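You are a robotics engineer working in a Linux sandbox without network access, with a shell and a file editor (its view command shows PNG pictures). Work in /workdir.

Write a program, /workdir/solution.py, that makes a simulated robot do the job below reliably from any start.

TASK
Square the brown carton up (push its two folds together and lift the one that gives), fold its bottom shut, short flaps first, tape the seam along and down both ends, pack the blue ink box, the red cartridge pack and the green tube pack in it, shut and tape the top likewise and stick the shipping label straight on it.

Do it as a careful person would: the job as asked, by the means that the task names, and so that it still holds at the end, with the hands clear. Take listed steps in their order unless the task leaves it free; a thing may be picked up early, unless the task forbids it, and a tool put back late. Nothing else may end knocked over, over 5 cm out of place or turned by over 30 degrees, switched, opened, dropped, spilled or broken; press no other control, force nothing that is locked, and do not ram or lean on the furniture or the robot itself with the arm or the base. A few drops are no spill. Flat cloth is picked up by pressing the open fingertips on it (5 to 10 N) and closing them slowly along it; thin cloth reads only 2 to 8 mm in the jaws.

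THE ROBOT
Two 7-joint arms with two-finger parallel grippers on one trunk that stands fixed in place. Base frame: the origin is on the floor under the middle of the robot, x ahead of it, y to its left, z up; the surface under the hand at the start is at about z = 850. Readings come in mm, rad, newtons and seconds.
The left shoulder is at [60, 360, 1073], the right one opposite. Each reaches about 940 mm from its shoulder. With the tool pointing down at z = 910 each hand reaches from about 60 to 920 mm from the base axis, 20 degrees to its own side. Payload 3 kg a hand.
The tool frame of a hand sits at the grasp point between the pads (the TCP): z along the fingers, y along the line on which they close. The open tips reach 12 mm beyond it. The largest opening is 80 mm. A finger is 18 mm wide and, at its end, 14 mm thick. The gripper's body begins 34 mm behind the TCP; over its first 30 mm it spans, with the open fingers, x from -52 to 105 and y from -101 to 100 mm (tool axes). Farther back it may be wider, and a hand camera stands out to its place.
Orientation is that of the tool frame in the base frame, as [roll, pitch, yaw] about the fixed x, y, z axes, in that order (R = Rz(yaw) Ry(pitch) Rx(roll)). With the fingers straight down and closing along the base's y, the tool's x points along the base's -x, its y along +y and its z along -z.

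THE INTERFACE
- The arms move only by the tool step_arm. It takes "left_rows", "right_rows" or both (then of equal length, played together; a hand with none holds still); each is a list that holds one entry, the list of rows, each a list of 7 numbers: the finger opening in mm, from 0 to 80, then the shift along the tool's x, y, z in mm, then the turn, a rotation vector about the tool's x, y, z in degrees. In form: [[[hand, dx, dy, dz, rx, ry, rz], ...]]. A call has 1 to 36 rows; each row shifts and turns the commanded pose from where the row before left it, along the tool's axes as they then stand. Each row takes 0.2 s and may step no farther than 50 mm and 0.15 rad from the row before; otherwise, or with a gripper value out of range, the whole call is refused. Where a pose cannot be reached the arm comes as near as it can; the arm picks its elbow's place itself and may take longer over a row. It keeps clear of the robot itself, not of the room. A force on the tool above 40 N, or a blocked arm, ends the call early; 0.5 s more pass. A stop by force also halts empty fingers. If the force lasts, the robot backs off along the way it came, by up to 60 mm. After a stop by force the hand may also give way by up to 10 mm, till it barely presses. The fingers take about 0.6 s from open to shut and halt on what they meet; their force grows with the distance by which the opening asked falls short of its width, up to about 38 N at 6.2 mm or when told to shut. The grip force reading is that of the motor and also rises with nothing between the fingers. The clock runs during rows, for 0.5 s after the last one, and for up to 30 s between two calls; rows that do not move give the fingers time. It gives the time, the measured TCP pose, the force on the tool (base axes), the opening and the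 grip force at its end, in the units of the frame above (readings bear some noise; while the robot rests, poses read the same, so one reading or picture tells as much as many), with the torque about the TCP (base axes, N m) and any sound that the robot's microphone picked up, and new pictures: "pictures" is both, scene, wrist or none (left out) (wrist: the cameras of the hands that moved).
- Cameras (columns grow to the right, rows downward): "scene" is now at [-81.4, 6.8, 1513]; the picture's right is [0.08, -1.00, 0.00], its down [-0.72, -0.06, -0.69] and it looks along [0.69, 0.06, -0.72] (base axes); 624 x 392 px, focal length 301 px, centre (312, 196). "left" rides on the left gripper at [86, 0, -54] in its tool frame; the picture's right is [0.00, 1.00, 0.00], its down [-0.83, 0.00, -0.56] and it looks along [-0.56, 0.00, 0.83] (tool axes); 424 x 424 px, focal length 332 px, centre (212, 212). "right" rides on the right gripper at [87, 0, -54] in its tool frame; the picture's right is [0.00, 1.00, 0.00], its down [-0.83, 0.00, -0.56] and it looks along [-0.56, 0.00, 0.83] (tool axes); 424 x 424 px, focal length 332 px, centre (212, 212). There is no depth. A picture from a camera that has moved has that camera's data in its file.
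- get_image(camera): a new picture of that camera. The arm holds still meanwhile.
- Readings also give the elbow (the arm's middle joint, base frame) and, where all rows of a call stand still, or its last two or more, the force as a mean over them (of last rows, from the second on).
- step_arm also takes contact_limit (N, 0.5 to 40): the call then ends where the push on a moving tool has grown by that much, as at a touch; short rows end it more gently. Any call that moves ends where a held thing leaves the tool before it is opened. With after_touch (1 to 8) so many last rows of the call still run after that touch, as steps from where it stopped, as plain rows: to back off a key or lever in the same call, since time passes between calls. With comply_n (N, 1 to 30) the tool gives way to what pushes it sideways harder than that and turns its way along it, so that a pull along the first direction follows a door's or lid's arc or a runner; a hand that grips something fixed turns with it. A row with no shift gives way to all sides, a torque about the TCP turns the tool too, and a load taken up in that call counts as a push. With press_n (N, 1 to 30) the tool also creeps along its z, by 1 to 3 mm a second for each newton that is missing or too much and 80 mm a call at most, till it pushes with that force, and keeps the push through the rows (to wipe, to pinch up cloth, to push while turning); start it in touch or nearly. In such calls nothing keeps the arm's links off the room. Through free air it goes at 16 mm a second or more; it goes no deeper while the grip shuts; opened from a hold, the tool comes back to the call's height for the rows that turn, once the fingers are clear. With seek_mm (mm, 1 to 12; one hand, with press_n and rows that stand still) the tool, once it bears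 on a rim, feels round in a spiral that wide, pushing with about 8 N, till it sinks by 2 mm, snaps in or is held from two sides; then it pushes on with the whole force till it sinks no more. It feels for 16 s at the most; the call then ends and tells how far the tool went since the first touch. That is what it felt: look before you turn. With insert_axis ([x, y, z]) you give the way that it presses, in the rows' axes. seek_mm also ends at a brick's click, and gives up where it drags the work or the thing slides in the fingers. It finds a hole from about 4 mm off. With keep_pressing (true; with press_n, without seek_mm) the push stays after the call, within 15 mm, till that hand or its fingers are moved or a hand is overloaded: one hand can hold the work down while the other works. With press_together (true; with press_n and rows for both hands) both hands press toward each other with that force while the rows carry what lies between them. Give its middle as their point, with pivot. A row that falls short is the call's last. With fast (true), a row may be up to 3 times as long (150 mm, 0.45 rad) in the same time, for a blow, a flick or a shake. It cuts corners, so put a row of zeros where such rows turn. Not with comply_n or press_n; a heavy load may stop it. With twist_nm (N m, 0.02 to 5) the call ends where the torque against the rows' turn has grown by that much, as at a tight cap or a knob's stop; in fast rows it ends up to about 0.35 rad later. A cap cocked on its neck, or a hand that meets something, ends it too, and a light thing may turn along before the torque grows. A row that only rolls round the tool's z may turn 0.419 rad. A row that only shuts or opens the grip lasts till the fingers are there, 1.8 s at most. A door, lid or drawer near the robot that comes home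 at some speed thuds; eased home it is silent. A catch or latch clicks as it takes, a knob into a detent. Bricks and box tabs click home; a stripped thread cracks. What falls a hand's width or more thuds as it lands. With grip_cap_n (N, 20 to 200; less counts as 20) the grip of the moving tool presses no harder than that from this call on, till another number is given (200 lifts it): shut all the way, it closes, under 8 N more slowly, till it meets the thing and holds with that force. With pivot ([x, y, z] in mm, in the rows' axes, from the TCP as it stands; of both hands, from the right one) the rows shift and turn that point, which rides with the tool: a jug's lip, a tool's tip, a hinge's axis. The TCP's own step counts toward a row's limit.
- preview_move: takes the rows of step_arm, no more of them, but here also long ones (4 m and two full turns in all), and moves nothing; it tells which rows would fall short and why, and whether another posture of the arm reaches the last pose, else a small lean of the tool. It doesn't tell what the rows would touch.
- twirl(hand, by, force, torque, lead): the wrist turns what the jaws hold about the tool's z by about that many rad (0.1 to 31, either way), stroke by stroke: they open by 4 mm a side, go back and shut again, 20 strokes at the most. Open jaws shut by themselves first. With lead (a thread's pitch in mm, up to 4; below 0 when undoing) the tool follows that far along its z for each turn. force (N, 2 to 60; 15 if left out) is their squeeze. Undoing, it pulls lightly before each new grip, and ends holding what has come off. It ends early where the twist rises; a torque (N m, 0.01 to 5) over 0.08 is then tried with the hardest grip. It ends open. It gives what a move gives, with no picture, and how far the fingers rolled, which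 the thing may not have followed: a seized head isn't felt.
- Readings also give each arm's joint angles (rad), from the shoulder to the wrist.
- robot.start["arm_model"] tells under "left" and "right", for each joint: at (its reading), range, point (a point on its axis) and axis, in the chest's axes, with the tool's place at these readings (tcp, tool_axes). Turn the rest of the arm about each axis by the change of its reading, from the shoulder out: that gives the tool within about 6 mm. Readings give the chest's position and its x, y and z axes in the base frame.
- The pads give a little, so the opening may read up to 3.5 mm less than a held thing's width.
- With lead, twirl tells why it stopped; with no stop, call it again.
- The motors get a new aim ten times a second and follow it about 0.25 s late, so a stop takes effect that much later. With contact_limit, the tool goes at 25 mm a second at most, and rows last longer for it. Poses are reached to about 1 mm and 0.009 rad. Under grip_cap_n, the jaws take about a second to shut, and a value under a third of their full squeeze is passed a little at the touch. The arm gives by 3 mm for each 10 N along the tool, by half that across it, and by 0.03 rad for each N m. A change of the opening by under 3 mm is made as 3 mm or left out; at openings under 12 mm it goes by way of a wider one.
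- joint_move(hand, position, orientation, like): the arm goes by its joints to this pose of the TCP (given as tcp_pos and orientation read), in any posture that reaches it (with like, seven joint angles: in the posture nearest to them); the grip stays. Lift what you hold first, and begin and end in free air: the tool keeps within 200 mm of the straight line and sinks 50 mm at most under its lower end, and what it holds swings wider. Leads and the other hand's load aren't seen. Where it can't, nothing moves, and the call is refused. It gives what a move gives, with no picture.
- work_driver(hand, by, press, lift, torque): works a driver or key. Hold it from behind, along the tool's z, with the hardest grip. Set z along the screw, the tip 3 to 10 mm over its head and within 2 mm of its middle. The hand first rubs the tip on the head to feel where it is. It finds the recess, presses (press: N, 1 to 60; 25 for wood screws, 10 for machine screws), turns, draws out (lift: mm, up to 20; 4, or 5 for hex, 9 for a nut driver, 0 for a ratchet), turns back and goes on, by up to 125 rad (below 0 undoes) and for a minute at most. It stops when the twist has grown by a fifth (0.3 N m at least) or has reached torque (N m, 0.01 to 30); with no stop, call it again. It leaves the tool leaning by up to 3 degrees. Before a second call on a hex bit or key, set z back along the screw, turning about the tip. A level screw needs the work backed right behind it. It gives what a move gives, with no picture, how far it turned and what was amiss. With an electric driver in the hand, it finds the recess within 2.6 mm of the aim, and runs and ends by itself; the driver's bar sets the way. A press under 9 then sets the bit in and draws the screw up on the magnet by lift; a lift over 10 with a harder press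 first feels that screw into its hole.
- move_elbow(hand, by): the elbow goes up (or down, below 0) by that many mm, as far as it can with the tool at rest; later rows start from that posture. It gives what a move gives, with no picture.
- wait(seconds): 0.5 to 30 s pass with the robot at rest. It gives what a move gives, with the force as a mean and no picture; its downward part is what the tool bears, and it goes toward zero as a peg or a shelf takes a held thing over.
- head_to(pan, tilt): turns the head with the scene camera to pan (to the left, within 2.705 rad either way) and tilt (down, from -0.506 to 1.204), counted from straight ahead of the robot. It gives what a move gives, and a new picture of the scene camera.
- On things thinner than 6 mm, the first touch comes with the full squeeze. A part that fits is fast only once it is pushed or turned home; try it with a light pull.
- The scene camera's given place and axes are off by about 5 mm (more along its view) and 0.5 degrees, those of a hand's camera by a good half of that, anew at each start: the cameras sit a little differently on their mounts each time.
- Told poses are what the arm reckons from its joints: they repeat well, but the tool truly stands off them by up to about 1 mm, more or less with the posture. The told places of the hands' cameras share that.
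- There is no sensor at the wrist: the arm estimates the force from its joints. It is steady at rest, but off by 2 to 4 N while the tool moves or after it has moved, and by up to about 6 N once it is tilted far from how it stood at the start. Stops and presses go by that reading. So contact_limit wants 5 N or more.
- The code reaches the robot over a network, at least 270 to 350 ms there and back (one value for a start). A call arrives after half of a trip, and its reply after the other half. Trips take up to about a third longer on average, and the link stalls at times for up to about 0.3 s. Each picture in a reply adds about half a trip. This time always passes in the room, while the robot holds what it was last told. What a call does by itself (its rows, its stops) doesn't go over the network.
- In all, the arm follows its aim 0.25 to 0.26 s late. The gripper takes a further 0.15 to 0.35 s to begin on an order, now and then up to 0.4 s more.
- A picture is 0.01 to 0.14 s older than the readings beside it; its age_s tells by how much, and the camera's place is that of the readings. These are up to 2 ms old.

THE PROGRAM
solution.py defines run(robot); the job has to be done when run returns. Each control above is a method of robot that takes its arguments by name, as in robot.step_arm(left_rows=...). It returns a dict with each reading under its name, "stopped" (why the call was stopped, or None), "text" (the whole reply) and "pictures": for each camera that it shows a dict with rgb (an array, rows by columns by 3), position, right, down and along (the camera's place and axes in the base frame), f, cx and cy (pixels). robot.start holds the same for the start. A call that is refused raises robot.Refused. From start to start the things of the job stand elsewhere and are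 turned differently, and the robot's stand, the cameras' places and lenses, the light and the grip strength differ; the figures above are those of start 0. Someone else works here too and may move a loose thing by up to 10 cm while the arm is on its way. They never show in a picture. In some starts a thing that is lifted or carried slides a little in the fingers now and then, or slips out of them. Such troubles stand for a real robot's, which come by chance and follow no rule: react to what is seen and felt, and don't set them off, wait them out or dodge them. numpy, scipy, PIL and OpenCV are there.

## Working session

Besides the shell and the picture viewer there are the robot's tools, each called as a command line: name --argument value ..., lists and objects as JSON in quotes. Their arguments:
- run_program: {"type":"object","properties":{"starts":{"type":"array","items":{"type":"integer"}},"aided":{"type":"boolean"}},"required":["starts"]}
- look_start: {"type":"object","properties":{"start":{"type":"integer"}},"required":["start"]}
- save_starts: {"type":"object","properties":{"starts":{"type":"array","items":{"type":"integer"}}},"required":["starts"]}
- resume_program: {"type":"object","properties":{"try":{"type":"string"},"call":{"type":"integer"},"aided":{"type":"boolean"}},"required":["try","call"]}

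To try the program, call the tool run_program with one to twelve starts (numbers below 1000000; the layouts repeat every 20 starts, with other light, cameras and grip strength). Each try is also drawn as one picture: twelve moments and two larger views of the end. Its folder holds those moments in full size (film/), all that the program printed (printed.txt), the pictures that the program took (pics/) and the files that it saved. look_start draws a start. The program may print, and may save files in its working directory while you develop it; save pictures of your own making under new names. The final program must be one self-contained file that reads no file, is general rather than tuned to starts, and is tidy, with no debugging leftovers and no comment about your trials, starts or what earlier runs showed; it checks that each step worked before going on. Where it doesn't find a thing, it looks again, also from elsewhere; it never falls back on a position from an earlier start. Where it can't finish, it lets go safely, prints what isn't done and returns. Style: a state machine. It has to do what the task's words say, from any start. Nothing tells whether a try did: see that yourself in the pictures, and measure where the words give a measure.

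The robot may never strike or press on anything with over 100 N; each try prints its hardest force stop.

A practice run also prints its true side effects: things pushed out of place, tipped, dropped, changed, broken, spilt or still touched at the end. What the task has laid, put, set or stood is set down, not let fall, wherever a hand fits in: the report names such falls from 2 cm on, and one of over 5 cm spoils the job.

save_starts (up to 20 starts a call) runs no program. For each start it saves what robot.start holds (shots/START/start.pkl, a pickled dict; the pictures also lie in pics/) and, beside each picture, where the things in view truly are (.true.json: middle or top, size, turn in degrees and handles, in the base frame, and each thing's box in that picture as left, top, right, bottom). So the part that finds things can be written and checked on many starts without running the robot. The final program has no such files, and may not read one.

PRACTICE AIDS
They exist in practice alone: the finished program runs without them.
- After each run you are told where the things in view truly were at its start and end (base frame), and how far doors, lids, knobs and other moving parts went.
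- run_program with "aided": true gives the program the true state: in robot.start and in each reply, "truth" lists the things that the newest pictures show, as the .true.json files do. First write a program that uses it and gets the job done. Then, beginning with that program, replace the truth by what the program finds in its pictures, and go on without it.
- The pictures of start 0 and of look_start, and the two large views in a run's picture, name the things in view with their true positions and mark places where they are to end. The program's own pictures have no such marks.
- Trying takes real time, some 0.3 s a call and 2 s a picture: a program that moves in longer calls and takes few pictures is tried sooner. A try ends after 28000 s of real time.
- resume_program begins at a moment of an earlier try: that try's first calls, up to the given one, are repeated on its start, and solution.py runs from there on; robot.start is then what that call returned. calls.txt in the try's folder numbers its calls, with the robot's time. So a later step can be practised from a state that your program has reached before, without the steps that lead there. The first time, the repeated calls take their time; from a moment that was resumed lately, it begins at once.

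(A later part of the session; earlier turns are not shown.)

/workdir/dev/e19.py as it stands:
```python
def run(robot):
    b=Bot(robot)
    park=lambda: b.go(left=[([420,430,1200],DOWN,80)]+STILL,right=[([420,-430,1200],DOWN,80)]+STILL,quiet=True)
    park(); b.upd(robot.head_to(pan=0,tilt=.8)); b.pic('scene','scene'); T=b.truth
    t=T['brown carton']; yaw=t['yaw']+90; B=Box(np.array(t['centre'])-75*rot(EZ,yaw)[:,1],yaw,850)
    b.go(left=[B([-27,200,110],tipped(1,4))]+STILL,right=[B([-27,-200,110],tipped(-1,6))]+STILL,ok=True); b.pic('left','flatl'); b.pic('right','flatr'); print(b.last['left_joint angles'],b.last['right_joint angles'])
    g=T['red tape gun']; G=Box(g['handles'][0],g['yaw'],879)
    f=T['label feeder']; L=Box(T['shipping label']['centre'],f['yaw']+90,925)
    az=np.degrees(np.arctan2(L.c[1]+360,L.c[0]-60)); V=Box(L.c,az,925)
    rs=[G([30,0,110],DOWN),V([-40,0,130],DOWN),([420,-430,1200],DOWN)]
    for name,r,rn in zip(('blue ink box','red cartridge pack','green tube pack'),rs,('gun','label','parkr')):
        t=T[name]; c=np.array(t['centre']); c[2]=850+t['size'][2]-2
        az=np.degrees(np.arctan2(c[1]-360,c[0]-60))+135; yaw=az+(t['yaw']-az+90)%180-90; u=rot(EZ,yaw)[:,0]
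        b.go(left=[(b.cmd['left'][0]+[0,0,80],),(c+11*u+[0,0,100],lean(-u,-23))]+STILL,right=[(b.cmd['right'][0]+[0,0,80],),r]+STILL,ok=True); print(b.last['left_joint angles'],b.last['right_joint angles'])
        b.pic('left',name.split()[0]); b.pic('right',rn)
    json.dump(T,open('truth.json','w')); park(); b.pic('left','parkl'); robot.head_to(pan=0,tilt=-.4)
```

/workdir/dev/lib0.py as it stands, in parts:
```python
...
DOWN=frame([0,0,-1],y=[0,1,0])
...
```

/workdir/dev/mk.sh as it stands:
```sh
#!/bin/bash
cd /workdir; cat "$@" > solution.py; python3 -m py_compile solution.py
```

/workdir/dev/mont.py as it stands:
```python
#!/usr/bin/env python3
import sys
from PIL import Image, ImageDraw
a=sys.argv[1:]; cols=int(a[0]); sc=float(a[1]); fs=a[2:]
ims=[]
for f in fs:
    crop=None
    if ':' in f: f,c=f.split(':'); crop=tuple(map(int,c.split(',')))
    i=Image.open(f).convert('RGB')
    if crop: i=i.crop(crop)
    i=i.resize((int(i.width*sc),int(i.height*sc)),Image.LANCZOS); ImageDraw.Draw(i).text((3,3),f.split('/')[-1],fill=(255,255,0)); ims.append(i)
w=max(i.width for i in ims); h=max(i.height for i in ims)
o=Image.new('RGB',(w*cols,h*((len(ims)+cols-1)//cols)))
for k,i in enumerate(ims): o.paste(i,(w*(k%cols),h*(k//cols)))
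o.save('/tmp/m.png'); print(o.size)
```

run_program --starts '[0,1]' --aided true

```text
start 0: the program ran to its end; ended at 28 s after 18 calls; force stops 0; side effects: none; picture: runs/034_start0/film.png
truly, at the start (base frame, mm): brown carton middle [608.0, 75.0, 852.0], turned -49.0 degrees; blue ink box middle [320.0, 234.0, 872.0], turned 150.0 degrees; brown carton inside top [573.0, 44.0, 928.0], turned -49.0 degrees; red cartridge pack middle [424.0, 131.0, 867.0], turned 59.0 degrees; green tube pack middle [477.0, 273.0, 863.0], turned -42.0 degrees; shipping label middle [925.0, -390.0, 925.0], turned -16.0 degrees; brown carton back bottom flap middle [639.0, -98.0, 861.0], turned to 0.0 degrees (shut 90.0, open 0.0); brown carton back wall middle [708.0, -37.0, 861.0], turned to 178.0 degrees (shut 90.0, open 0.0); red tape gun middle [837.0, -170.0, 879.0], turned 54.0 degrees; brown carton back top flap middle [776.0, 23.0, 861.0], turned to 0.0 degrees (shut 90.0, open 0.0); brown carton left wall middle [585.0, 102.0, 858.0], turned to 2.0 degrees (shut 90.0, open 0.0); brown carton front bottom flap middle [540.0, 15.0, 852.0], turned to 0.0 degrees (shut 90.0, open 0.0); brown carton left top flap middle [651.0, 159.0, 858.0], turned to 0.0 degrees (shut 90.0, open 0.0); brown carton left bottom flap middle [520.0, 44.0, 858.0], turned to 0.0 degrees (shut 90.0, open 0.0); brown carton front top flap middle [677.0, 136.0, 852.0], turned to 0.0 degrees (shut 90.0, open 0.0); label feeder middle [933.0, -365.0, 887.0], turned -16.0 degrees
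truly, at the end (base frame, mm): brown carton middle [608.0, 75.0, 852.0], turned -49.0 degrees; blue ink box middle [320.0, 234.0, 872.0], turned 150.0 degrees; green tube pack middle [477.0, 273.0, 863.0], turned -42.0 degrees; shipping label middle [925.0, -390.0, 925.0], turned -16.0 degrees
truly, parts that move: brown carton back bottom flap turns from 90 (shut) to 0 (open) degrees: 0 at the start, 0 to 0 on the way, 0 at the end; brown carton back wall turns from 90 (shut) to 0 (open) degrees: 178 at the start, 178 to 178 on the way, 178 at the end; brown carton back top flap turns from 90 (shut) to 0 (open) degrees: 0 at the start, 0 to 0 on the way, 0 at the end; brown carton left wall turns from 90 (shut) to 0 (open) degrees: 2 at the start, 2 to 2 on the way, 2 at the end; brown carton front bottom flap turns from 90 (shut) to 0 (open) degrees: 0 at the start, 0 to 0 on the way, 0 at the end; brown carton left top flap turns from 90 (shut) to 0 (open) degrees: 0 at the start, 0 to 0 on the way, 0 at the end; brown carton left bottom flap turns from 90 (shut) to 0 (open) degrees: 0 at the start, 0 to 0 on the way, 0 at the end; brown carton front top flap turns from 90 (shut) to 0 (open) degrees: 0 at the start, 0 to 0 on the way, 0 at the end

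start 1: the program ran to its end; ended at 30 s after 18 calls; force stops 0; side effects: none; picture: runs/034_start1/film.png
truly, at the start (base frame, mm): brown carton middle [550.0, 25.0, 852.0], turned -90.0 degrees; blue ink box middle [444.0, 206.0, 872.0], turned -87.0 degrees; brown carton inside top [503.0, 25.0, 928.0], turned -90.0 degrees; red cartridge pack middle [683.0, 176.0, 867.0], turned 10.0 degrees; green tube pack middle [662.0, 341.0, 863.0], turned 179.0 degrees; shipping label middle [575.0, -490.0, 925.0], turned -90.0 degrees; brown carton back wall middle [550.0, -125.0, 861.0], turned to 178.0 degrees (shut 90.0, open 0.0); brown carton back top flap middle [641.0, -125.0, 861.0], turned to 0.0 degrees (shut 90.0, open 0.0); brown carton back bottom flap middle [459.0, -125.0, 861.0], turned to 0.0 degrees (shut 90.0, open 0.0); red tape gun middle [569.0, -351.0, 879.0], turned 10.0 degrees; brown carton front top flap middle [641.0, 25.0, 852.0], turned to 0.0 degrees (shut 90.0, open 0.0); brown carton left wall middle [550.0, 60.0, 858.0], turned to 2.0 degrees (shut 90.0, open 0.0); brown carton front bottom flap middle [459.0, 25.0, 852.0], turned to 0.0 degrees (shut 90.0, open 0.0); brown carton left top flap middle [637.0, 60.0, 858.0], turned to 0.0 degrees (shut 90.0, open 0.0); brown carton left bottom flap middle [463.0, 60.0, 858.0], turned to 0.0 degrees (shut 90.0, open 0.0); carton leaflet middle [919.0, -20.0, 983.0], turned -90.0 degrees
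truly, at the end (base frame, mm): brown carton middle [550.0, 25.0, 852.0], turned -90.0 degrees; blue ink box middle [444.0, 206.0, 872.0], turned -87.0 degrees; red cartridge pack middle [683.0, 176.0, 867.0], turned 10.0 degrees; green tube pack middle [662.0, 341.0, 863.0], turned 179.0 degrees; shipping label middle [575.0, -490.0, 925.0], turned -90.0 degrees; label feeder middle [601.0, -490.0, 887.0], turned -90.0 degrees; red tape gun middle [569.0, -351.0, 879.0], turned 10.0 degrees; brown carton right bottom flap middle [463.0, -160.0, 854.0], turned to -0.0 degrees (shut 90.0, open 0.0)
truly, parts that move: brown carton back wall turns from 90 (shut) to 0 (open) degrees: 178 at the start, 178 to 178 on the way, 178 at the end; brown carton back top flap turns from 90 (shut) to 0 (open) degrees: 0 at the start, 0 to 0 on the way, 0 at the end; brown carton back bottom flap turns from 90 (shut) to 0 (open) degrees: 0 at the start, 0 to 0 on the way, 0 at the end; brown carton front top flap turns from 90 (shut) to 0 (open) degrees: 0 at the start, 0 to 0 on the way, 0 at the end; brown carton left wall turns from 90 (shut) to 0 (open) degrees: 2 at the start, 2 to 2 on the way, 2 at the end; brown carton front bottom flap turns from 90 (shut) to 0 (open) degrees: 0 at the start, 0 to 0 on the way, 0 at the end; brown carton left top flap turns from 90 (shut) to 0 (open) degrees: 0 at the start, 0 to 0 on the way, 0 at the end; brown carton left bottom flap turns from 90 (shut) to 0 (open) degrees: 0 at the start, 0 to 0 on the way, 0 at the end
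```

```bash
cd /workdir && cat runs/03[45]*/log.txt | grep -v "^t\|^\["; cd runs/034*; ../../dev/mont.py 4 .75 scene.png flatl.png flatr.png gun.png label.png blue.png green.png parkr.png
```

```text
   TEXT right hand out of reach, approached as far as the arm can: row 7 (row 7: the arm is stretched; short by 15.0 mm and 0.087 rad)
   Q [0.415, -0.386, 0.187, 2.534, -0.162, 1.328, -0.546] [0.168, 1.063, -0.262, 0.433, 0.229, 1.656, -0.559]
   TEXT right hand out of reach, approached as far as the arm can: row 1 (row 1: the arm is stretched; short by 35.0 mm and 0.0 rad)
   Q [0.417, -0.44, 0.18, 2.473, -0.152, 1.431, -0.571] [0.164, 1.063, -0.262, 0.421, 0.229, 1.67, -0.56]bash: cd: too many arguments
bash: ../../dev/mont.py: No such file or directory
```

View /tmp/m.png

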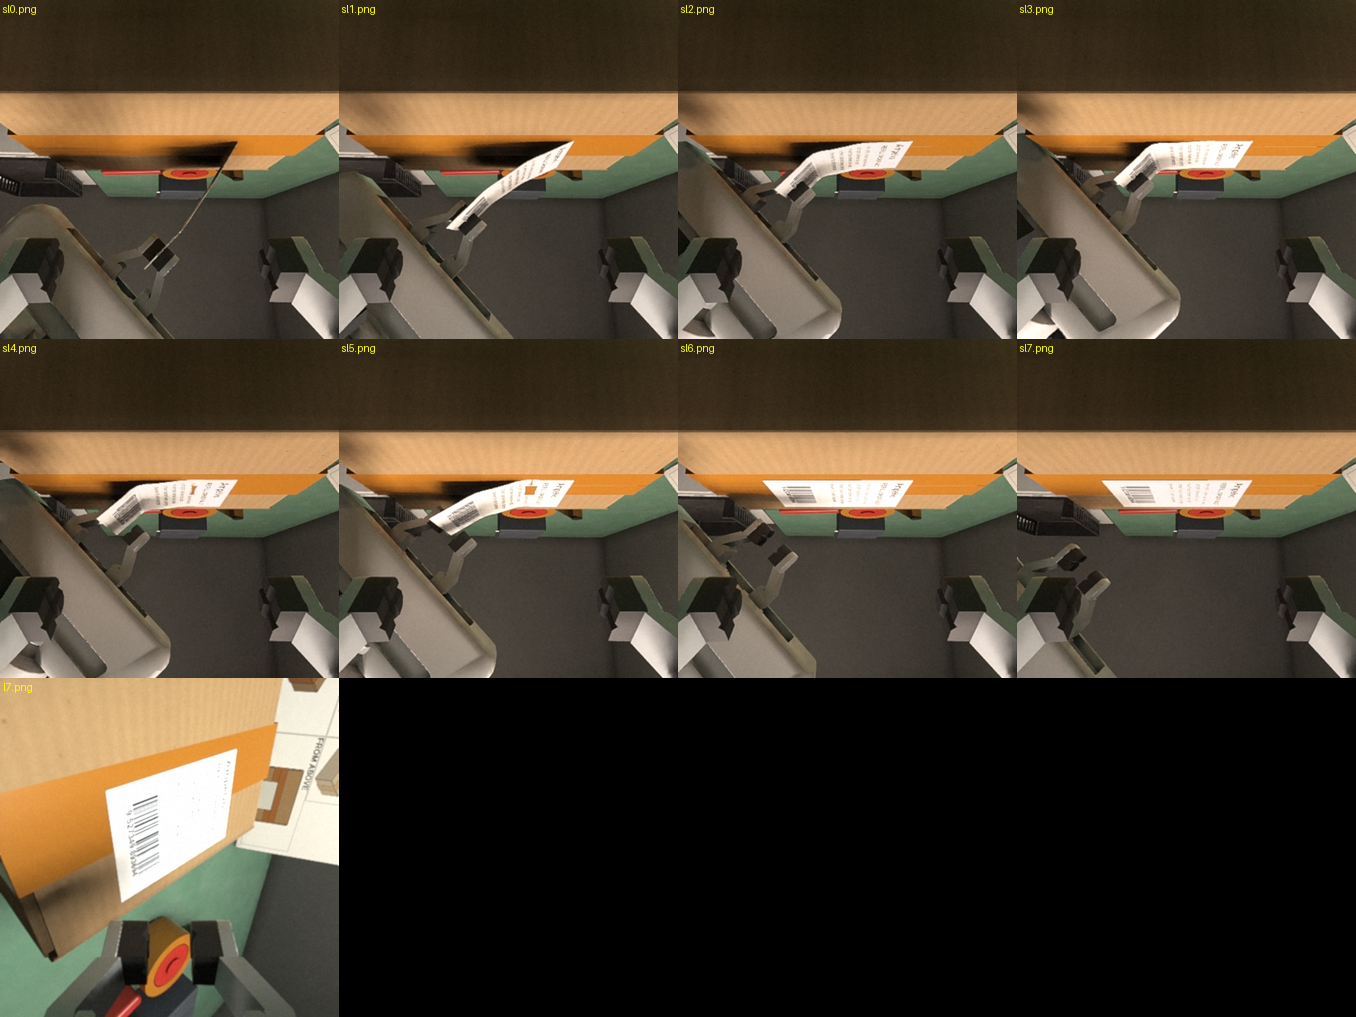

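```bash
cd /workdir/runs/034_start1; ../../dev/mont.py 4 .7 scene.png flatl.png flatr.png gun.png label.png blue.png green.png parkr.png
```

```text
(1744, 592)
```

View /tmp/m.png

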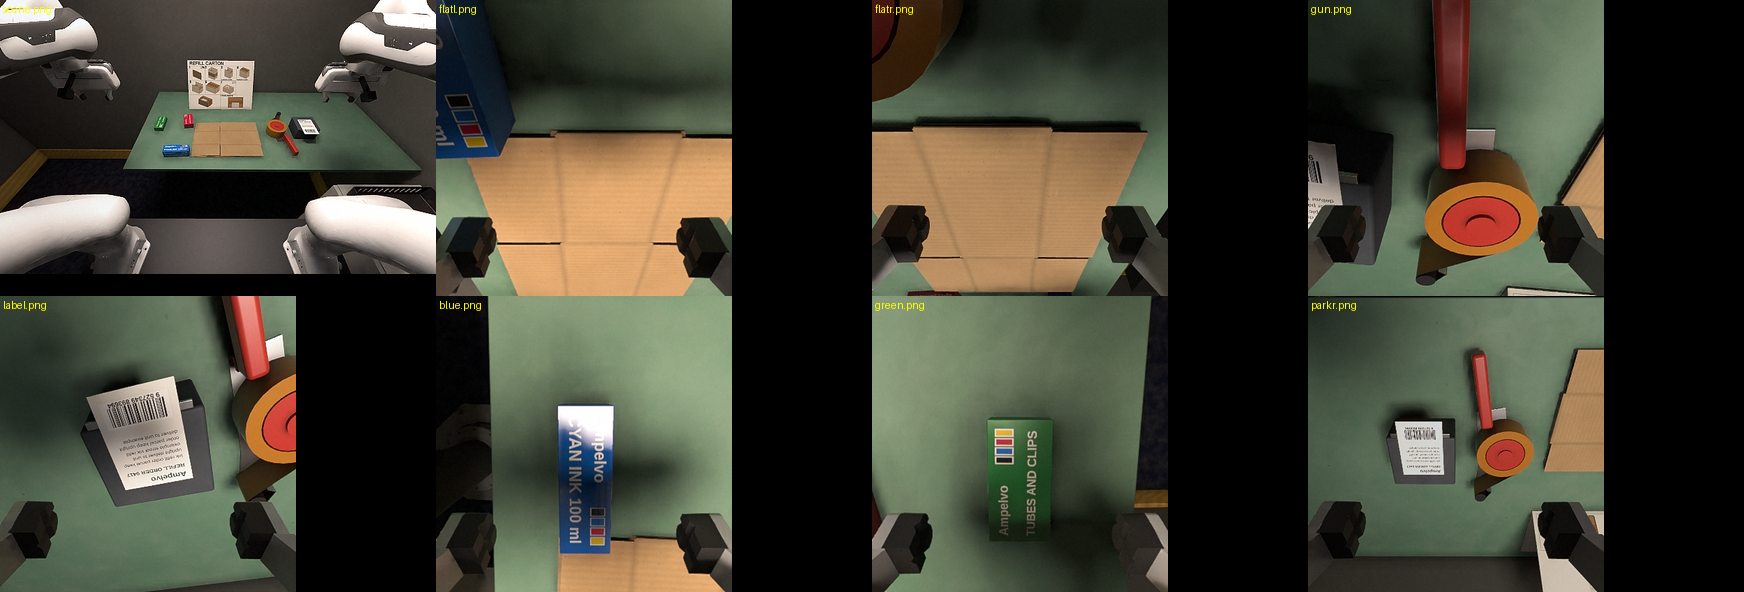

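```bash
cd /workdir; sed -i 's/V(\[-40,0,130\],DOWN)/V([-40,0,130],DOWN) if L.c[0]<800 else V([-90,0,130],lean([1,0,0],25))/' dev/e19.py; dev/mk.sh dev/lib0.py dev/s2.py dev/s4.py dev/e19.py
```

```text
(no output)
```

run_program --starts '[22,23,24,25,26,27,28,29,30]' --aided true

```text
start 22: the program ran to its end; ended at 30 s after 18 calls; force stops 0; side effects: none; picture: runs/035_start22/film.png
truly, at the start (base frame, mm): brown carton middle [566.0, 8.0, 852.0], turned -81.0 degrees; blue ink box middle [498.0, 349.0, 872.0], turned -20.0 degrees; brown carton inside top [520.0, 0.0, 928.0], turned -81.0 degrees; red cartridge pack middle [495.0, 196.0, 867.0], turned 104.0 degrees; green tube pack middle [622.0, 354.0, 863.0], turned 90.0 degrees; shipping label middle [603.0, -513.0, 925.0], turned -90.0 degrees; brown carton back bottom flap middle [501.0, -155.0, 861.0], turned to 0.0 degrees (shut 90.0, open 0.0); brown carton back wall middle [591.0, -140.0, 861.0], turned to 178.0 degrees (shut 90.0, open 0.0); red tape gun middle [660.0, -338.0, 879.0], turned 10.0 degrees; brown carton back top flap middle [681.0, -125.0, 861.0], turned to 0.0 degrees (shut 90.0, open 0.0); brown carton front bottom flap middle [476.0, -7.0, 852.0], turned to 0.0 degrees (shut 90.0, open 0.0); brown carton left bottom flap middle [474.0, 28.0, 858.0], turned to 0.0 degrees (shut 90.0, open 0.0); brown carton left top flap middle [647.0, 56.0, 858.0], turned to 0.0 degrees (shut 90.0, open 0.0); brown carton left wall middle [561.0, 42.0, 858.0], turned to 2.0 degrees (shut 90.0, open 0.0); brown carton front top flap middle [656.0, 22.0, 852.0], turned to 0.0 degrees (shut 90.0, open 0.0); label feeder middle [629.0, -513.0, 887.0], turned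 -90.0 degrees
truly, at the end (base frame, mm): blue ink box middle [498.0, 349.0, 872.0], turned -20.0 degrees; red cartridge pack middle [495.0, 196.0, 867.0], turned 104.0 degrees; green tube pack middle [622.0, 354.0, 863.0], turned 90.0 degrees; shipping label middle [603.0, -513.0, 925.0], turned -90.0 degrees; label feeder middle [629.0, -513.0, 887.0], turned -90.0 degrees; red tape gun middle [660.0, -338.0, 879.0], turned 10.0 degrees; brown carton right bottom flap middle [510.0, -189.0, 854.0], turned to -0.0 degrees (shut 90.0, open 0.0); brown carton back bottom flap middle [501.0, -155.0, 861.0], turned to 0.0 degrees (shut 90.0, open 0.0)
truly, parts that move: brown carton back bottom flap turns from 90 (shut) to 0 (open) degrees: 0 at the start, 0 to 0 on the way, 0 at the end; brown carton back wall turns from 90 (shut) to 0 (open) degrees: 178 at the start, 178 to 178 on the way, 178 at the end; brown carton back top flap turns from 90 (shut) to 0 (open) degrees: 0 at the start, 0 to 0 on the way, 0 at the end; brown carton front bottom flap turns from 90 (shut) to 0 (open) degrees: 0 at the start, 0 to 0 on the way, 0 at the end; brown carton left bottom flap turns from 90 (shut) to 0 (open) degrees: 0 at the start, 0 to 0 on the way, 0 at the end; brown carton left top flap turns from 90 (shut) to 0 (open) degrees: 0 at the start, 0 to 0 on the way, 0 at the end; brown carton left wall turns from 90 (shut) to 0 (open) degrees: 2 at the start, 2 to 2 on the way, 2 at the end; brown carton front top flap turns from 90 (shut) to 0 (open) degrees: 0 at the start, 0 to 0 on the way, 0 at the end

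start 23: the program ran to its end; ended at 34 s after 18 calls; force stops 0; side effects: none; picture: runs/035_start23/film.png
truly, at the start (base frame, mm): brown carton middle [550.0, 25.0, 852.0], turned -90.0 degrees; blue ink box middle [702.0, 375.0, 872.0], turned -84.0 degrees; brown carton inside top [503.0, 25.0, 928.0], turned -90.0 degrees; red cartridge pack middle [567.0, 374.0, 867.0], turned -171.0 degrees; green tube pack middle [716.0, 210.0, 863.0], turned -144.0 degrees; shipping label middle [575.0, -490.0, 925.0], turned -90.0 degrees; brown carton back bottom flap middle [459.0, -125.0, 861.0], turned to 0.0 degrees (shut 90.0, open 0.0); brown carton back wall middle [550.0, -125.0, 861.0], turned to 178.0 degrees (shut 90.0, open 0.0); brown carton back top flap middle [641.0, -125.0, 861.0], turned to 0.0 degrees (shut 90.0, open 0.0); red tape gun middle [569.0, -351.0, 879.0], turned 10.0 degrees; brown carton front bottom flap middle [459.0, 25.0, 852.0], turned to 0.0 degrees (shut 90.0, open 0.0); brown carton left bottom flap middle [463.0, 60.0, 858.0], turned to 0.0 degrees (shut 90.0, open 0.0); brown carton left wall middle [550.0, 60.0, 858.0], turned to 2.0 degrees (shut 90.0, open 0.0); brown carton front top flap middle [641.0, 25.0, 852.0], turned to 0.0 degrees (shut 90.0, open 0.0); brown carton left top flap middle [637.0, 60.0, 858.0], turned to 0.0 degrees (shut 90.0, open 0.0); label feeder middle [601.0, -490.0, 887.0], turned -90.0 degrees
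truly, at the end (base frame, mm): brown carton middle [550.0, 25.0, 852.0], turned -90.0 degrees; blue ink box middle [702.0, 375.0, 872.0], turned -84.0 degrees; red cartridge pack middle [567.0, 374.0, 867.0], turned -171.0 degrees; green tube pack middle [716.0, 210.0, 863.0], turned -144.0 degrees; shipping label middle [575.0, -490.0, 925.0], turned -90.0 degrees; label feeder middle [601.0, -490.0, 887.0], turned -90.0 degrees; red tape gun middle [569.0, -351.0, 879.0], turned 10.0 degrees; brown carton right bottom flap middle [463.0, -160.0, 854.0], turned to -0.0 degrees (shut 90.0, open 0.0)
truly, parts that move: brown carton back bottom flap turns from 90 (shut) to 0 (open) degrees: 0 at the start, 0 to 0 on the way, 0 at the end; brown carton back wall turns from 90 (shut) to 0 (open) degrees: 178 at the start, 178 to 178 on the way, 178 at the end; brown carton back top flap turns from 90 (shut) to 0 (open) degrees: 0 at the start, 0 to 0 on the way, 0 at the end; brown carton front bottom flap turns from 90 (shut) to 0 (open) degrees: 0 at the start, 0 to 0 on the way, 0 at the end; brown carton left bottom flap turns from 90 (shut) to 0 (open) degrees: 0 at the start, 0 to 0 on the way, 0 at the end; brown carton left wall turns from 90 (shut) to 0 (open) degrees: 2 at the start, 2 to 2 on the way, 2 at the end; brown carton front top flap turns from 90 (shut) to 0 (open) degrees: 0 at the start, 0 to 0 on the way, 0 at the end; brown carton left top flap turns from 90 (shut) to 0 (open) degrees: 0 at the start, 0 to 0 on the way, 0 at the end

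start 24: the program crashed; ended at 5 s after 3 calls; force stops 0; side effects: none; picture: runs/035_start24/film.png
truly, at the start (base frame, mm): blue ink box middle [341.0, 117.0, 872.0], turned -22.0 degrees; brown carton inside top [533.0, -9.0, 928.0], turned -38.0 degrees; red cartridge pack middle [451.0, 256.0, 867.0], turned -59.0 degrees; green tube pack middle [631.0, 236.0, 863.0], turned 105.0 degrees; shipping label middle [956.0, -352.0, 925.0], turned -58.0 degrees; brown carton left top flap middle [589.0, 118.0, 858.0], turned to 0.0 degrees (shut 90.0, open 0.0); brown carton back bottom flap middle [623.0, -137.0, 861.0], turned to 0.0 degrees (shut 90.0, open 0.0); brown carton front top flap middle [619.0, 100.0, 852.0], turned to 0.0 degrees (shut 90.0, open 0.0); brown carton front bottom flap middle [505.0, -44.0, 852.0], turned to 0.0 degrees (shut 90.0, open 0.0); brown carton left bottom flap middle [480.0, -19.0, 858.0], turned to 0.0 degrees (shut 90.0, open 0.0); brown carton back wall middle [680.0, -65.0, 861.0], turned to 178.0 degrees (shut 90.0, open 0.0); brown carton left wall middle [534.0, 50.0, 858.0], turned to 2.0 degrees (shut 90.0, open 0.0); brown carton back top flap middle [736.0, 7.0, 861.0], turned to 0.0 degrees (shut 90.0, open 0.0); carton leaflet middle [940.0, 198.0, 983.0], turned -45.0 degrees; red tape gun middle [877.0, -136.0, 879.0], turned 68.0 degrees
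truly, at the end (base frame, mm): blue ink box middle [341.0, 117.0, 872.0], turned -22.0 degrees; brown carton inside top [533.0, -9.0, 928.0], turned -38.0 degrees; red cartridge pack middle [451.0, 256.0, 867.0], turned -59.0 degrees; green tube pack middle [631.0, 236.0, 863.0], turned 105.0 degrees; shipping label middle [956.0, -352.0, 925.0], turned -58.0 degrees
truly, parts that move: brown carton left top flap turns from 90 (shut) to 0 (open) degrees: 0 at the start, 0 to 0 on the way, 0 at the end; brown carton back bottom flap turns from 90 (shut) to 0 (open) degrees: 0 at the start, 0 to 0 on the way, 0 at the end; brown carton front top flap turns from 90 (shut) to 0 (open) degrees: 0 at the start, 0 to 0 on the way, 0 at the end; brown carton front bottom flap turns from 90 (shut) to 0 (open) degrees: 0 at the start, 0 to 0 on the way, 0 at the end; brown carton left bottom flap turns from 90 (shut) to 0 (open) degrees: 0 at the start, 0 to 0 on the way, 0 at the end; brown carton back wall turns from 90 (shut) to 0 (open) degrees: 178 at the start, 178 to 178 on the way, 178 at the end; brown carton left wall turns from 90 (shut) to 0 (open) degrees: 2 at the start, 2 to 2 on the way, 2 at the end; brown carton back top flap turns from 90 (shut) to 0 (open) degrees: 0 at the start, 0 to 0 on the way, 0 at the end
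Traceback (most recent call last):
  File "solution.py", line 209, in run
    t=T['brown carton']; yaw=t['yaw']+90; B=Box(np.array(t['centre'])-75*rot(EZ,yaw)[:,1],yaw,850)
      ~^^^^^^^^^^^^^^^^
KeyError: 'brown carton'

start 25: the program ran to its end; ended at 29 s after 18 calls; force stops 0; side effects: none; picture: runs/035_start25/film.png
truly, at the start (base frame, mm): brown carton middle [561.0, 35.0, 852.0], turned -77.0 degrees; blue ink box middle [512.0, 299.0, 872.0], turned 72.0 degrees; brown carton inside top [515.0, 24.0, 928.0], turned -77.0 degrees; red cartridge pack middle [706.0, 225.0, 867.0], turned 116.0 degrees; green tube pack middle [599.0, 319.0, 863.0], turned -93.0 degrees; shipping label middle [588.0, -520.0, 925.0], turned -116.0 degrees; brown carton back wall middle [595.0, -112.0, 861.0], turned to 178.0 degrees (shut 90.0, open 0.0); brown carton back bottom flap middle [506.0, -132.0, 861.0], turned to 0.0 degrees (shut 90.0, open 0.0); red tape gun middle [547.0, -330.0, 879.0], turned 17.0 degrees; brown carton back top flap middle [684.0, -91.0, 861.0], turned to 0.0 degrees (shut 90.0, open 0.0); brown carton left wall middle [553.0, 69.0, 858.0], turned to 2.0 degrees (shut 90.0, open 0.0); brown carton left bottom flap middle [468.0, 49.0, 858.0], turned to 0.0 degrees (shut 90.0, open 0.0); brown carton front bottom flap middle [472.0, 14.0, 852.0], turned to 0.0 degrees (shut 90.0, open 0.0); brown carton left top flap middle [639.0, 88.0, 858.0], turned to 0.0 degrees (shut 90.0, open 0.0); brown carton front top flap middle [650.0, 55.0, 852.0], turned to 0.0 degrees (shut 90.0, open 0.0); carton leaflet middle [919.0, -92.0, 983.0], turned -89.0 degrees
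truly, at the end (base frame, mm): brown carton middle [561.0, 35.0, 852.0], turned -77.0 degrees; blue ink box middle [512.0, 299.0, 872.0], turned 72.0 degrees; red cartridge pack middle [706.0, 225.0, 867.0], turned 116.0 degrees; green tube pack middle [599.0, 319.0, 863.0], turned -93.0 degrees; shipping label middle [588.0, -520.0, 925.0], turned -116.0 degrees; red tape gun middle [547.0, -330.0, 879.0], turned 17.0 degrees; label feeder middle [611.0, -531.0, 887.0], turned -116.0 degrees; brown carton right bottom flap middle [517.0, -165.0, 854.0], turned to -0.0 degrees (shut 90.0, open 0.0)
truly, parts that move: brown carton back wall turns from 90 (shut) to 0 (open) degrees: 178 at the start, 178 to 178 on the way, 178 at the end; brown carton back bottom flap turns from 90 (shut) to 0 (open) degrees: 0 at the start, 0 to 0 on the way, 0 at the end; brown carton back top flap turns from 90 (shut) to 0 (open) degrees: 0 at the start, 0 to 0 on the way, 0 at the end; brown carton left wall turns from 90 (shut) to 0 (open) degrees: 2 at the start, 2 to 2 on the way, 2 at the end; brown carton left bottom flap turns from 90 (shut) to 0 (open) degrees: 0 at the start, 0 to 0 on the way, 0 at the end; brown carton front bottom flap turns from 90 (shut) to 0 (open) degrees: 0 at the start, 0 to 0 on the way, 0 at the end; brown carton left top flap turns from 90 (shut) to 0 (open) degrees: 0 at the start, 0 to 0 on the way, 0 at the end; brown carton front top flap turns from 90 (shut) to 0 (open) degrees: 0 at the start, 0 to 0 on the way, 0 at the end

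start 26: the program ran to its end; ended at 29 s after 18 calls; force stops 0; side effects: none; picture: runs/035_start26/film.png
truly, at the start (base frame, mm): brown carton middle [536.0, -13.0, 852.0], turned -81.0 degrees; blue ink box middle [422.0, 240.0, 872.0], turned -62.0 degrees; brown carton inside top [489.0, -20.0, 928.0], turned -81.0 degrees; red cartridge pack middle [542.0, 350.0, 867.0], turned 86.0 degrees; green tube pack middle [742.0, 349.0, 863.0], turned 116.0 degrees; shipping label middle [609.0, -518.0, 925.0], turned -91.0 degrees; brown carton back wall middle [559.0, -161.0, 861.0], turned to 178.0 degrees (shut 90.0, open 0.0); brown carton back top flap middle [649.0, -147.0, 861.0], turned to 0.0 degrees (shut 90.0, open 0.0); brown carton back bottom flap middle [469.0, -175.0, 861.0], turned to 0.0 degrees (shut 90.0, open 0.0); red tape gun middle [578.0, -366.0, 879.0], turned -3.0 degrees; brown carton front top flap middle [626.0, 1.0, 852.0], turned to 0.0 degrees (shut 90.0, open 0.0); brown carton left top flap middle [617.0, 35.0, 858.0], turned to 0.0 degrees (shut 90.0, open 0.0); brown carton front bottom flap middle [446.0, -27.0, 852.0], turned to 0.0 degrees (shut 90.0, open 0.0); brown carton left wall middle [531.0, 22.0, 858.0], turned to 2.0 degrees (shut 90.0, open 0.0); brown carton left bottom flap middle [444.0, 8.0, 858.0], turned to 0.0 degrees (shut 90.0, open 0.0); carton leaflet middle [865.0, 15.0, 983.0], turned -86.0 degrees
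truly, at the end (base frame, mm): blue ink box middle [422.0, 240.0, 872.0], turned -62.0 degrees; red cartridge pack middle [542.0, 350.0, 867.0], turned 86.0 degrees; green tube pack middle [742.0, 349.0, 863.0], turned 116.0 degrees; shipping label middle [609.0, -518.0, 925.0], turned -91.0 degrees; red tape gun middle [578.0, -366.0, 879.0], turned -3.0 degrees; label feeder middle [635.0, -518.0, 887.0], turned -91.0 degrees; brown carton right bottom flap middle [478.0, -209.0, 854.0], turned to -0.0 degrees (shut 90.0, open 0.0); brown carton back bottom flap middle [469.0, -175.0, 861.0], turned to 0.0 degrees (shut 90.0, open 0.0); brown carton right wall middle [564.0, -196.0, 854.0], turned to 2.0 degrees (shut 90.0, open 0.0)
truly, parts that move: brown carton back wall turns from 90 (shut) to 0 (open) degrees: 178 at the start, 178 to 178 on the way, 178 at the end; brown carton back top flap turns from 90 (shut) to 0 (open) degrees: 0 at the start, 0 to 0 on the way, 0 at the end; brown carton back bottom flap turns from 90 (shut) to 0 (open) degrees: 0 at the start, 0 to 0 on the way, 0 at the end; brown carton front top flap turns from 90 (shut) to 0 (open) degrees: 0 at the start, 0 to 0 on the way, 0 at the end; brown carton left top flap turns from 90 (shut) to 0 (open) degrees: 0 at the start, 0 to 0 on the way, 0 at the end; brown carton front bottom flap turns from 90 (shut) to 0 (open) degrees: 0 at the start, 0 to 0 on the way, 0 at the end; brown carton left wall turns from 90 (shut) to 0 (open) degrees: 2 at the start, 2 to 2 on the way, 2 at the end; brown carton left bottom flap turns from 90 (shut) to 0 (open) degrees: 0 at the start, 0 to 0 on the way, 0 at the end

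start 27: the program ran to its end; ended at 34 s after 18 calls; force stops 0; side effects: none; picture: runs/035_start27/film.png
truly, at the start (base frame, mm): brown carton middle [559.0, 8.0, 852.0], turned -92.0 degrees; blue ink box middle [440.0, 215.0, 872.0], turned -16.0 degrees; brown carton inside top [512.0, 9.0, 928.0], turned -92.0 degrees; red cartridge pack middle [581.0, 192.0, 867.0], turned -138.0 degrees; green tube pack middle [712.0, 311.0, 863.0], turned 168.0 degrees; shipping label middle [495.0, -496.0, 925.0], turned -101.0 degrees; red tape gun middle [575.0, -351.0, 879.0], turned 0.0 degrees; brown carton right wall middle [554.0, -177.0, 854.0], turned to 2.0 degrees (shut 90.0, open 0.0); brown carton back wall middle [555.0, -142.0, 861.0], turned to 178.0 degrees (shut 90.0, open 0.0); brown carton back top flap middle [646.0, -144.0, 861.0], turned to 0.0 degrees (shut 90.0, open 0.0); brown carton back bottom flap middle [464.0, -140.0, 861.0], turned to 0.0 degrees (shut 90.0, open 0.0); brown carton left bottom flap middle [473.0, 45.0, 858.0], turned to 0.0 degrees (shut 90.0, open 0.0); label feeder middle [520.0, -501.0, 887.0], turned -101.0 degrees; brown carton left wall middle [560.0, 43.0, 858.0], turned to 2.0 degrees (shut 90.0, open 0.0); brown carton front bottom flap middle [468.0, 10.0, 852.0], turned to 0.0 degrees (shut 90.0, open 0.0); brown carton left top flap middle [647.0, 41.0, 858.0], turned to 0.0 degrees (shut 90.0, open 0.0)
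truly, at the end (base frame, mm): blue ink box middle [440.0, 215.0, 872.0], turned -16.0 degrees; red cartridge pack middle [581.0, 192.0, 867.0], turned -138.0 degrees; green tube pack middle [712.0, 311.0, 863.0], turned 168.0 degrees; shipping label middle [495.0, -496.0, 925.0], turned -101.0 degrees; label feeder middle [520.0, -501.0, 887.0], turned -101.0 degrees; red tape gun middle [575.0, -351.0, 879.0], turned 0.0 degrees; brown carton right bottom flap middle [467.0, -175.0, 854.0], turned to -0.0 degrees (shut 90.0, open 0.0); brown carton back bottom flap middle [464.0, -140.0, 861.0], turned to 0.0 degrees (shut 90.0, open 0.0); brown carton right wall middle [554.0, -177.0, 854.0], turned to 2.0 degrees (shut 90.0, open 0.0)
truly, parts that move: brown carton right wall turns from 90 (shut) to 0 (open) degrees: 2 at the start, 2 to 2 on the way, 2 at the end; brown carton back wall turns from 90 (shut) to 0 (open) degrees: 178 at the start, 178 to 178 on the way, 178 at the end; brown carton back top flap turns from 90 (shut) to 0 (open) degrees: 0 at the start, 0 to 0 on the way, 0 at the end; brown carton back bottom flap turns from 90 (shut) to 0 (open) degrees: 0 at the start, 0 to 0 on the way, 0 at the end; brown carton left bottom flap turns from 90 (shut) to 0 (open) degrees: 0 at the start, 0 to 0 on the way, 0 at the end; brown carton left wall turns from 90 (shut) to 0 (open) degrees: 2 at the start, 2 to 2 on the way, 2 at the end; brown carton front bottom flap turns from 90 (shut) to 0 (open) degrees: 0 at the start, 0 to 0 on the way, 0 at the end; brown carton left top flap turns from 90 (shut) to 0 (open) degrees: 0 at the start, 0 to 0 on the way, 0 at the end

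start 28: the program ran to its end; ended at 34 s after 18 calls; force stops 0; side effects: none; picture: runs/035_start28/film.png
truly, at the start (base frame, mm): brown carton middle [540.0, -37.0, 852.0], turned -69.0 degrees; blue ink box middle [592.0, 147.0, 872.0], turned 19.0 degrees; brown carton inside top [496.0, -55.0, 928.0], turned -69.0 degrees; red cartridge pack middle [510.0, 265.0, 867.0], turned -87.0 degrees; green tube pack middle [647.0, 235.0, 863.0], turned 3.0 degrees; shipping label middle [559.0, -632.0, 925.0], turned -75.0 degrees; brown carton back bottom flap middle [510.0, -210.0, 861.0], turned to 0.0 degrees (shut 90.0, open 0.0); brown carton left top flap middle [609.0, 27.0, 858.0], turned to 0.0 degrees (shut 90.0, open 0.0); brown carton back wall middle [595.0, -177.0, 861.0], turned to 178.0 degrees (shut 90.0, open 0.0); brown carton left wall middle [528.0, -5.0, 858.0], turned to 2.0 degrees (shut 90.0, open 0.0); red tape gun middle [682.0, -398.0, 879.0], turned -7.0 degrees; brown carton front top flap middle [625.0, -4.0, 852.0], turned to 0.0 degrees (shut 90.0, open 0.0); brown carton left bottom flap middle [446.0, -36.0, 858.0], turned to 0.0 degrees (shut 90.0, open 0.0); brown carton back top flap middle [680.0, -144.0, 861.0], turned to 0.0 degrees (shut 90.0, open 0.0); brown carton front bottom flap middle [455.0, -71.0, 852.0], turned to 0.0 degrees (shut 90.0, open 0.0); label feeder middle [585.0, -625.0, 887.0], turned -75.0 degrees
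truly, at the end (base frame, mm): blue ink box middle [592.0, 147.0, 872.0], turned 19.0 degrees; red cartridge pack middle [510.0, 265.0, 867.0], turned -87.0 degrees; green tube pack middle [647.0, 235.0, 863.0], turned 3.0 degrees; shipping label middle [559.0, -632.0, 925.0], turned -75.0 degrees; label feeder middle [585.0, -625.0, 887.0], turned -75.0 degrees; brown carton back bottom flap middle [510.0, -210.0, 861.0], turned to 0.0 degrees (shut 90.0, open 0.0); red tape gun middle [682.0, -398.0, 879.0], turned -7.0 degrees
truly, parts that move: brown carton back bottom flap turns from 90 (shut) to 0 (open) degrees: 0 at the start, 0 to 0 on the way, 0 at the end; brown carton left top flap turns from 90 (shut) to 0 (open) degrees: 0 at the start, 0 to 0 on the way, 0 at the end; brown carton back wall turns from 90 (shut) to 0 (open) degrees: 178 at the start, 178 to 178 on the way, 178 at the end; brown carton left wall turns from 90 (shut) to 0 (open) degrees: 2 at the start, 2 to 2 on the way, 2 at the end; brown carton front top flap turns from 90 (shut) to 0 (open) degrees: 0 at the start, 0 to 0 on the way, 0 at the end; brown carton left bottom flap turns from 90 (shut) to 0 (open) degrees: 0 at the start, 0 to 0 on the way, 0 at the end; brown carton back top flap turns from 90 (shut) to 0 (open) degrees: 0 at the start, 0 to 0 on the way, 0 at the end; brown carton front bottom flap turns from 90 (shut) to 0 (open) degrees: 0 at the start, 0 to 0 on the way, 0 at the end

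start 29: the program crashed; ended at 5 s after 3 calls; force stops 0; side effects: none; picture: runs/035_start29/film.png
truly, at the start (base frame, mm): blue ink box middle [533.0, 181.0, 872.0], turned -8.0 degrees; brown carton inside top [565.0, -61.0, 928.0], turned -54.0 degrees; red cartridge pack middle [793.0, 169.0, 867.0], turned 159.0 degrees; green tube pack middle [787.0, 295.0, 863.0], turned -2.0 degrees; shipping label middle [694.0, -569.0, 925.0], turned -98.0 degrees; brown carton left top flap middle [654.0, 46.0, 858.0], turned to 0.0 degrees (shut 90.0, open 0.0); brown carton front top flap middle [677.0, 20.0, 852.0], turned to 0.0 degrees (shut 90.0, open 0.0); brown carton back bottom flap middle [616.0, -209.0, 861.0], turned to 0.0 degrees (shut 90.0, open 0.0); brown carton front bottom flap middle [529.0, -87.0, 852.0], turned to 0.0 degrees (shut 90.0, open 0.0); brown carton left wall middle [582.0, -5.0, 858.0], turned to 2.0 degrees (shut 90.0, open 0.0); brown carton left bottom flap middle [511.0, -56.0, 858.0], turned to 0.0 degrees (shut 90.0, open 0.0); brown carton back wall middle [690.0, -155.0, 861.0], turned to 178.0 degrees (shut 90.0, open 0.0); red tape gun middle [667.0, -397.0, 879.0], turned -10.0 degrees; brown carton back top flap middle [764.0, -102.0, 861.0], turned to 0.0 degrees (shut 90.0, open 0.0)
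truly, at the end (base frame, mm): blue ink box middle [533.0, 181.0, 872.0], turned -8.0 degrees; brown carton inside top [565.0, -61.0, 928.0], turned -54.0 degrees; red cartridge pack middle [793.0, 169.0, 867.0], turned 159.0 degrees; green tube pack middle [787.0, 295.0, 863.0], turned -2.0 degrees; shipping label middle [694.0, -569.0, 925.0], turned -98.0 degrees; red tape gun middle [667.0, -397.0, 879.0], turned -10.0 degrees
truly, parts that move: brown carton left top flap turns from 90 (shut) to 0 (open) degrees: 0 at the start, 0 to 0 on the way, 0 at the end; brown carton front top flap turns from 90 (shut) to 0 (open) degrees: 0 at the start, 0 to 0 on the way, 0 at the end; brown carton back bottom flap turns from 90 (shut) to 0 (open) degrees: 0 at the start, 0 to 0 on the way, 0 at the end; brown carton front bottom flap turns from 90 (shut) to 0 (open) degrees: 0 at the start, 0 to 0 on the way, 0 at the end; brown carton left wall turns from 90 (shut) to 0 (open) degrees: 2 at the start, 2 to 2 on the way, 2 at the end; brown carton left bottom flap turns from 90 (shut) to 0 (open) degrees: 0 at the start, 0 to 0 on the way, 0 at the end; brown carton back wall turns from 90 (shut) to 0 (open) degrees: 178 at the start, 178 to 178 on the way, 178 at the end; brown carton back top flap turns from 90 (shut) to 0 (open) degrees: 0 at the start, 0 to 0 on the way, 0 at the end
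Traceback (most recent call last):
  File "solution.py", line 209, in run
    t=T['brown carton']; yaw=t['yaw']+90; B=Box(np.array(t['centre'])-75*rot(EZ,yaw)[:,1],yaw,850)
      ~^^^^^^^^^^^^^^^^
KeyError: 'brown carton'

start 30: the program ran to its end; ended at 30 s after 18 calls; force stops 0; side effects: none; picture: runs/035_start30/film.png
truly, at the start (base frame, mm): brown carton middle [468.0, 0.0, 852.0], turned -80.0 degrees; blue ink box middle [298.0, 229.0, 872.0], turned 102.0 degrees; brown carton inside top [421.0, -7.0, 928.0], turned -80.0 degrees; red cartridge pack middle [496.0, 329.0, 867.0], turned 7.0 degrees; green tube pack middle [588.0, 198.0, 863.0], turned 129.0 degrees; shipping label middle [568.0, -522.0, 925.0], turned -115.0 degrees; brown carton back wall middle [492.0, -147.0, 861.0], turned to 178.0 degrees (shut 90.0, open 0.0); brown carton back bottom flap middle [402.0, -163.0, 861.0], turned to 0.0 degrees (shut 90.0, open 0.0); brown carton back top flap middle [583.0, -132.0, 861.0], turned to 0.0 degrees (shut 90.0, open 0.0); red tape gun middle [456.0, -350.0, 879.0], turned 5.0 degrees; brown carton front bottom flap middle [378.0, -15.0, 852.0], turned to 0.0 degrees (shut 90.0, open 0.0); brown carton front top flap middle [558.0, 16.0, 852.0], turned to 0.0 degrees (shut 90.0, open 0.0); brown carton left wall middle [462.0, 35.0, 858.0], turned to 2.0 degrees (shut 90.0, open 0.0); brown carton left bottom flap middle [376.0, 21.0, 858.0], turned to 0.0 degrees (shut 90.0, open 0.0); brown carton left top flap middle [548.0, 50.0, 858.0], turned to 0.0 degrees (shut 90.0, open 0.0); carton leaflet middle [781.0, -20.0, 983.0], turned -91.0 degrees
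truly, at the end (base frame, mm): red cartridge pack middle [496.0, 329.0, 867.0], turned 7.0 degrees; green tube pack middle [588.0, 198.0, 863.0], turned 129.0 degrees; shipping label middle [568.0, -522.0, 925.0], turned -115.0 degrees; red tape gun middle [456.0, -350.0, 879.0], turned 5.0 degrees; label feeder middle [592.0, -533.0, 887.0], turned -115.0 degrees; brown carton right bottom flap middle [412.0, -197.0, 854.0], turned to -0.0 degrees (shut 90.0, open 0.0); brown carton back bottom flap middle [402.0, -163.0, 861.0], turned to 0.0 degrees (shut 90.0, open 0.0); brown carton right wall middle [498.0, -182.0, 854.0], turned to 2.0 degrees (shut 90.0, open 0.0); brown carton back wall middle [492.0, -147.0, 861.0], turned to 178.0 degrees (shut 90.0, open 0.0)
truly, parts that move: brown carton back wall turns from 90 (shut) to 0 (open) degrees: 178 at the start, 178 to 178 on the way, 178 at the end; brown carton back bottom flap turns from 90 (shut) to 0 (open) degrees: 0 at the start, 0 to 0 on the way, 0 at the end; brown carton back top flap turns from 90 (shut) to 0 (open) degrees: 0 at the start, 0 to 0 on the way, 0 at the end; brown carton front bottom flap turns from 90 (shut) to 0 (open) degrees: 0 at the start, 0 to 0 on the way, 0 at the end; brown carton front top flap turns from 90 (shut) to 0 (open) degrees: 0 at the start, 0 to 0 on the way, 0 at the end; brown carton left wall turns from 90 (shut) to 0 (open) degrees: 2 at the start, 2 to 2 on the way, 2 at the end; brown carton left bottom flap turns from 90 (shut) to 0 (open) degrees: 0 at the start, 0 to 0 on the way, 0 at the end; brown carton left top flap turns from 90 (shut) to 0 (open) degrees: 0 at the start, 0 to 0 on the way, 0 at the end
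```

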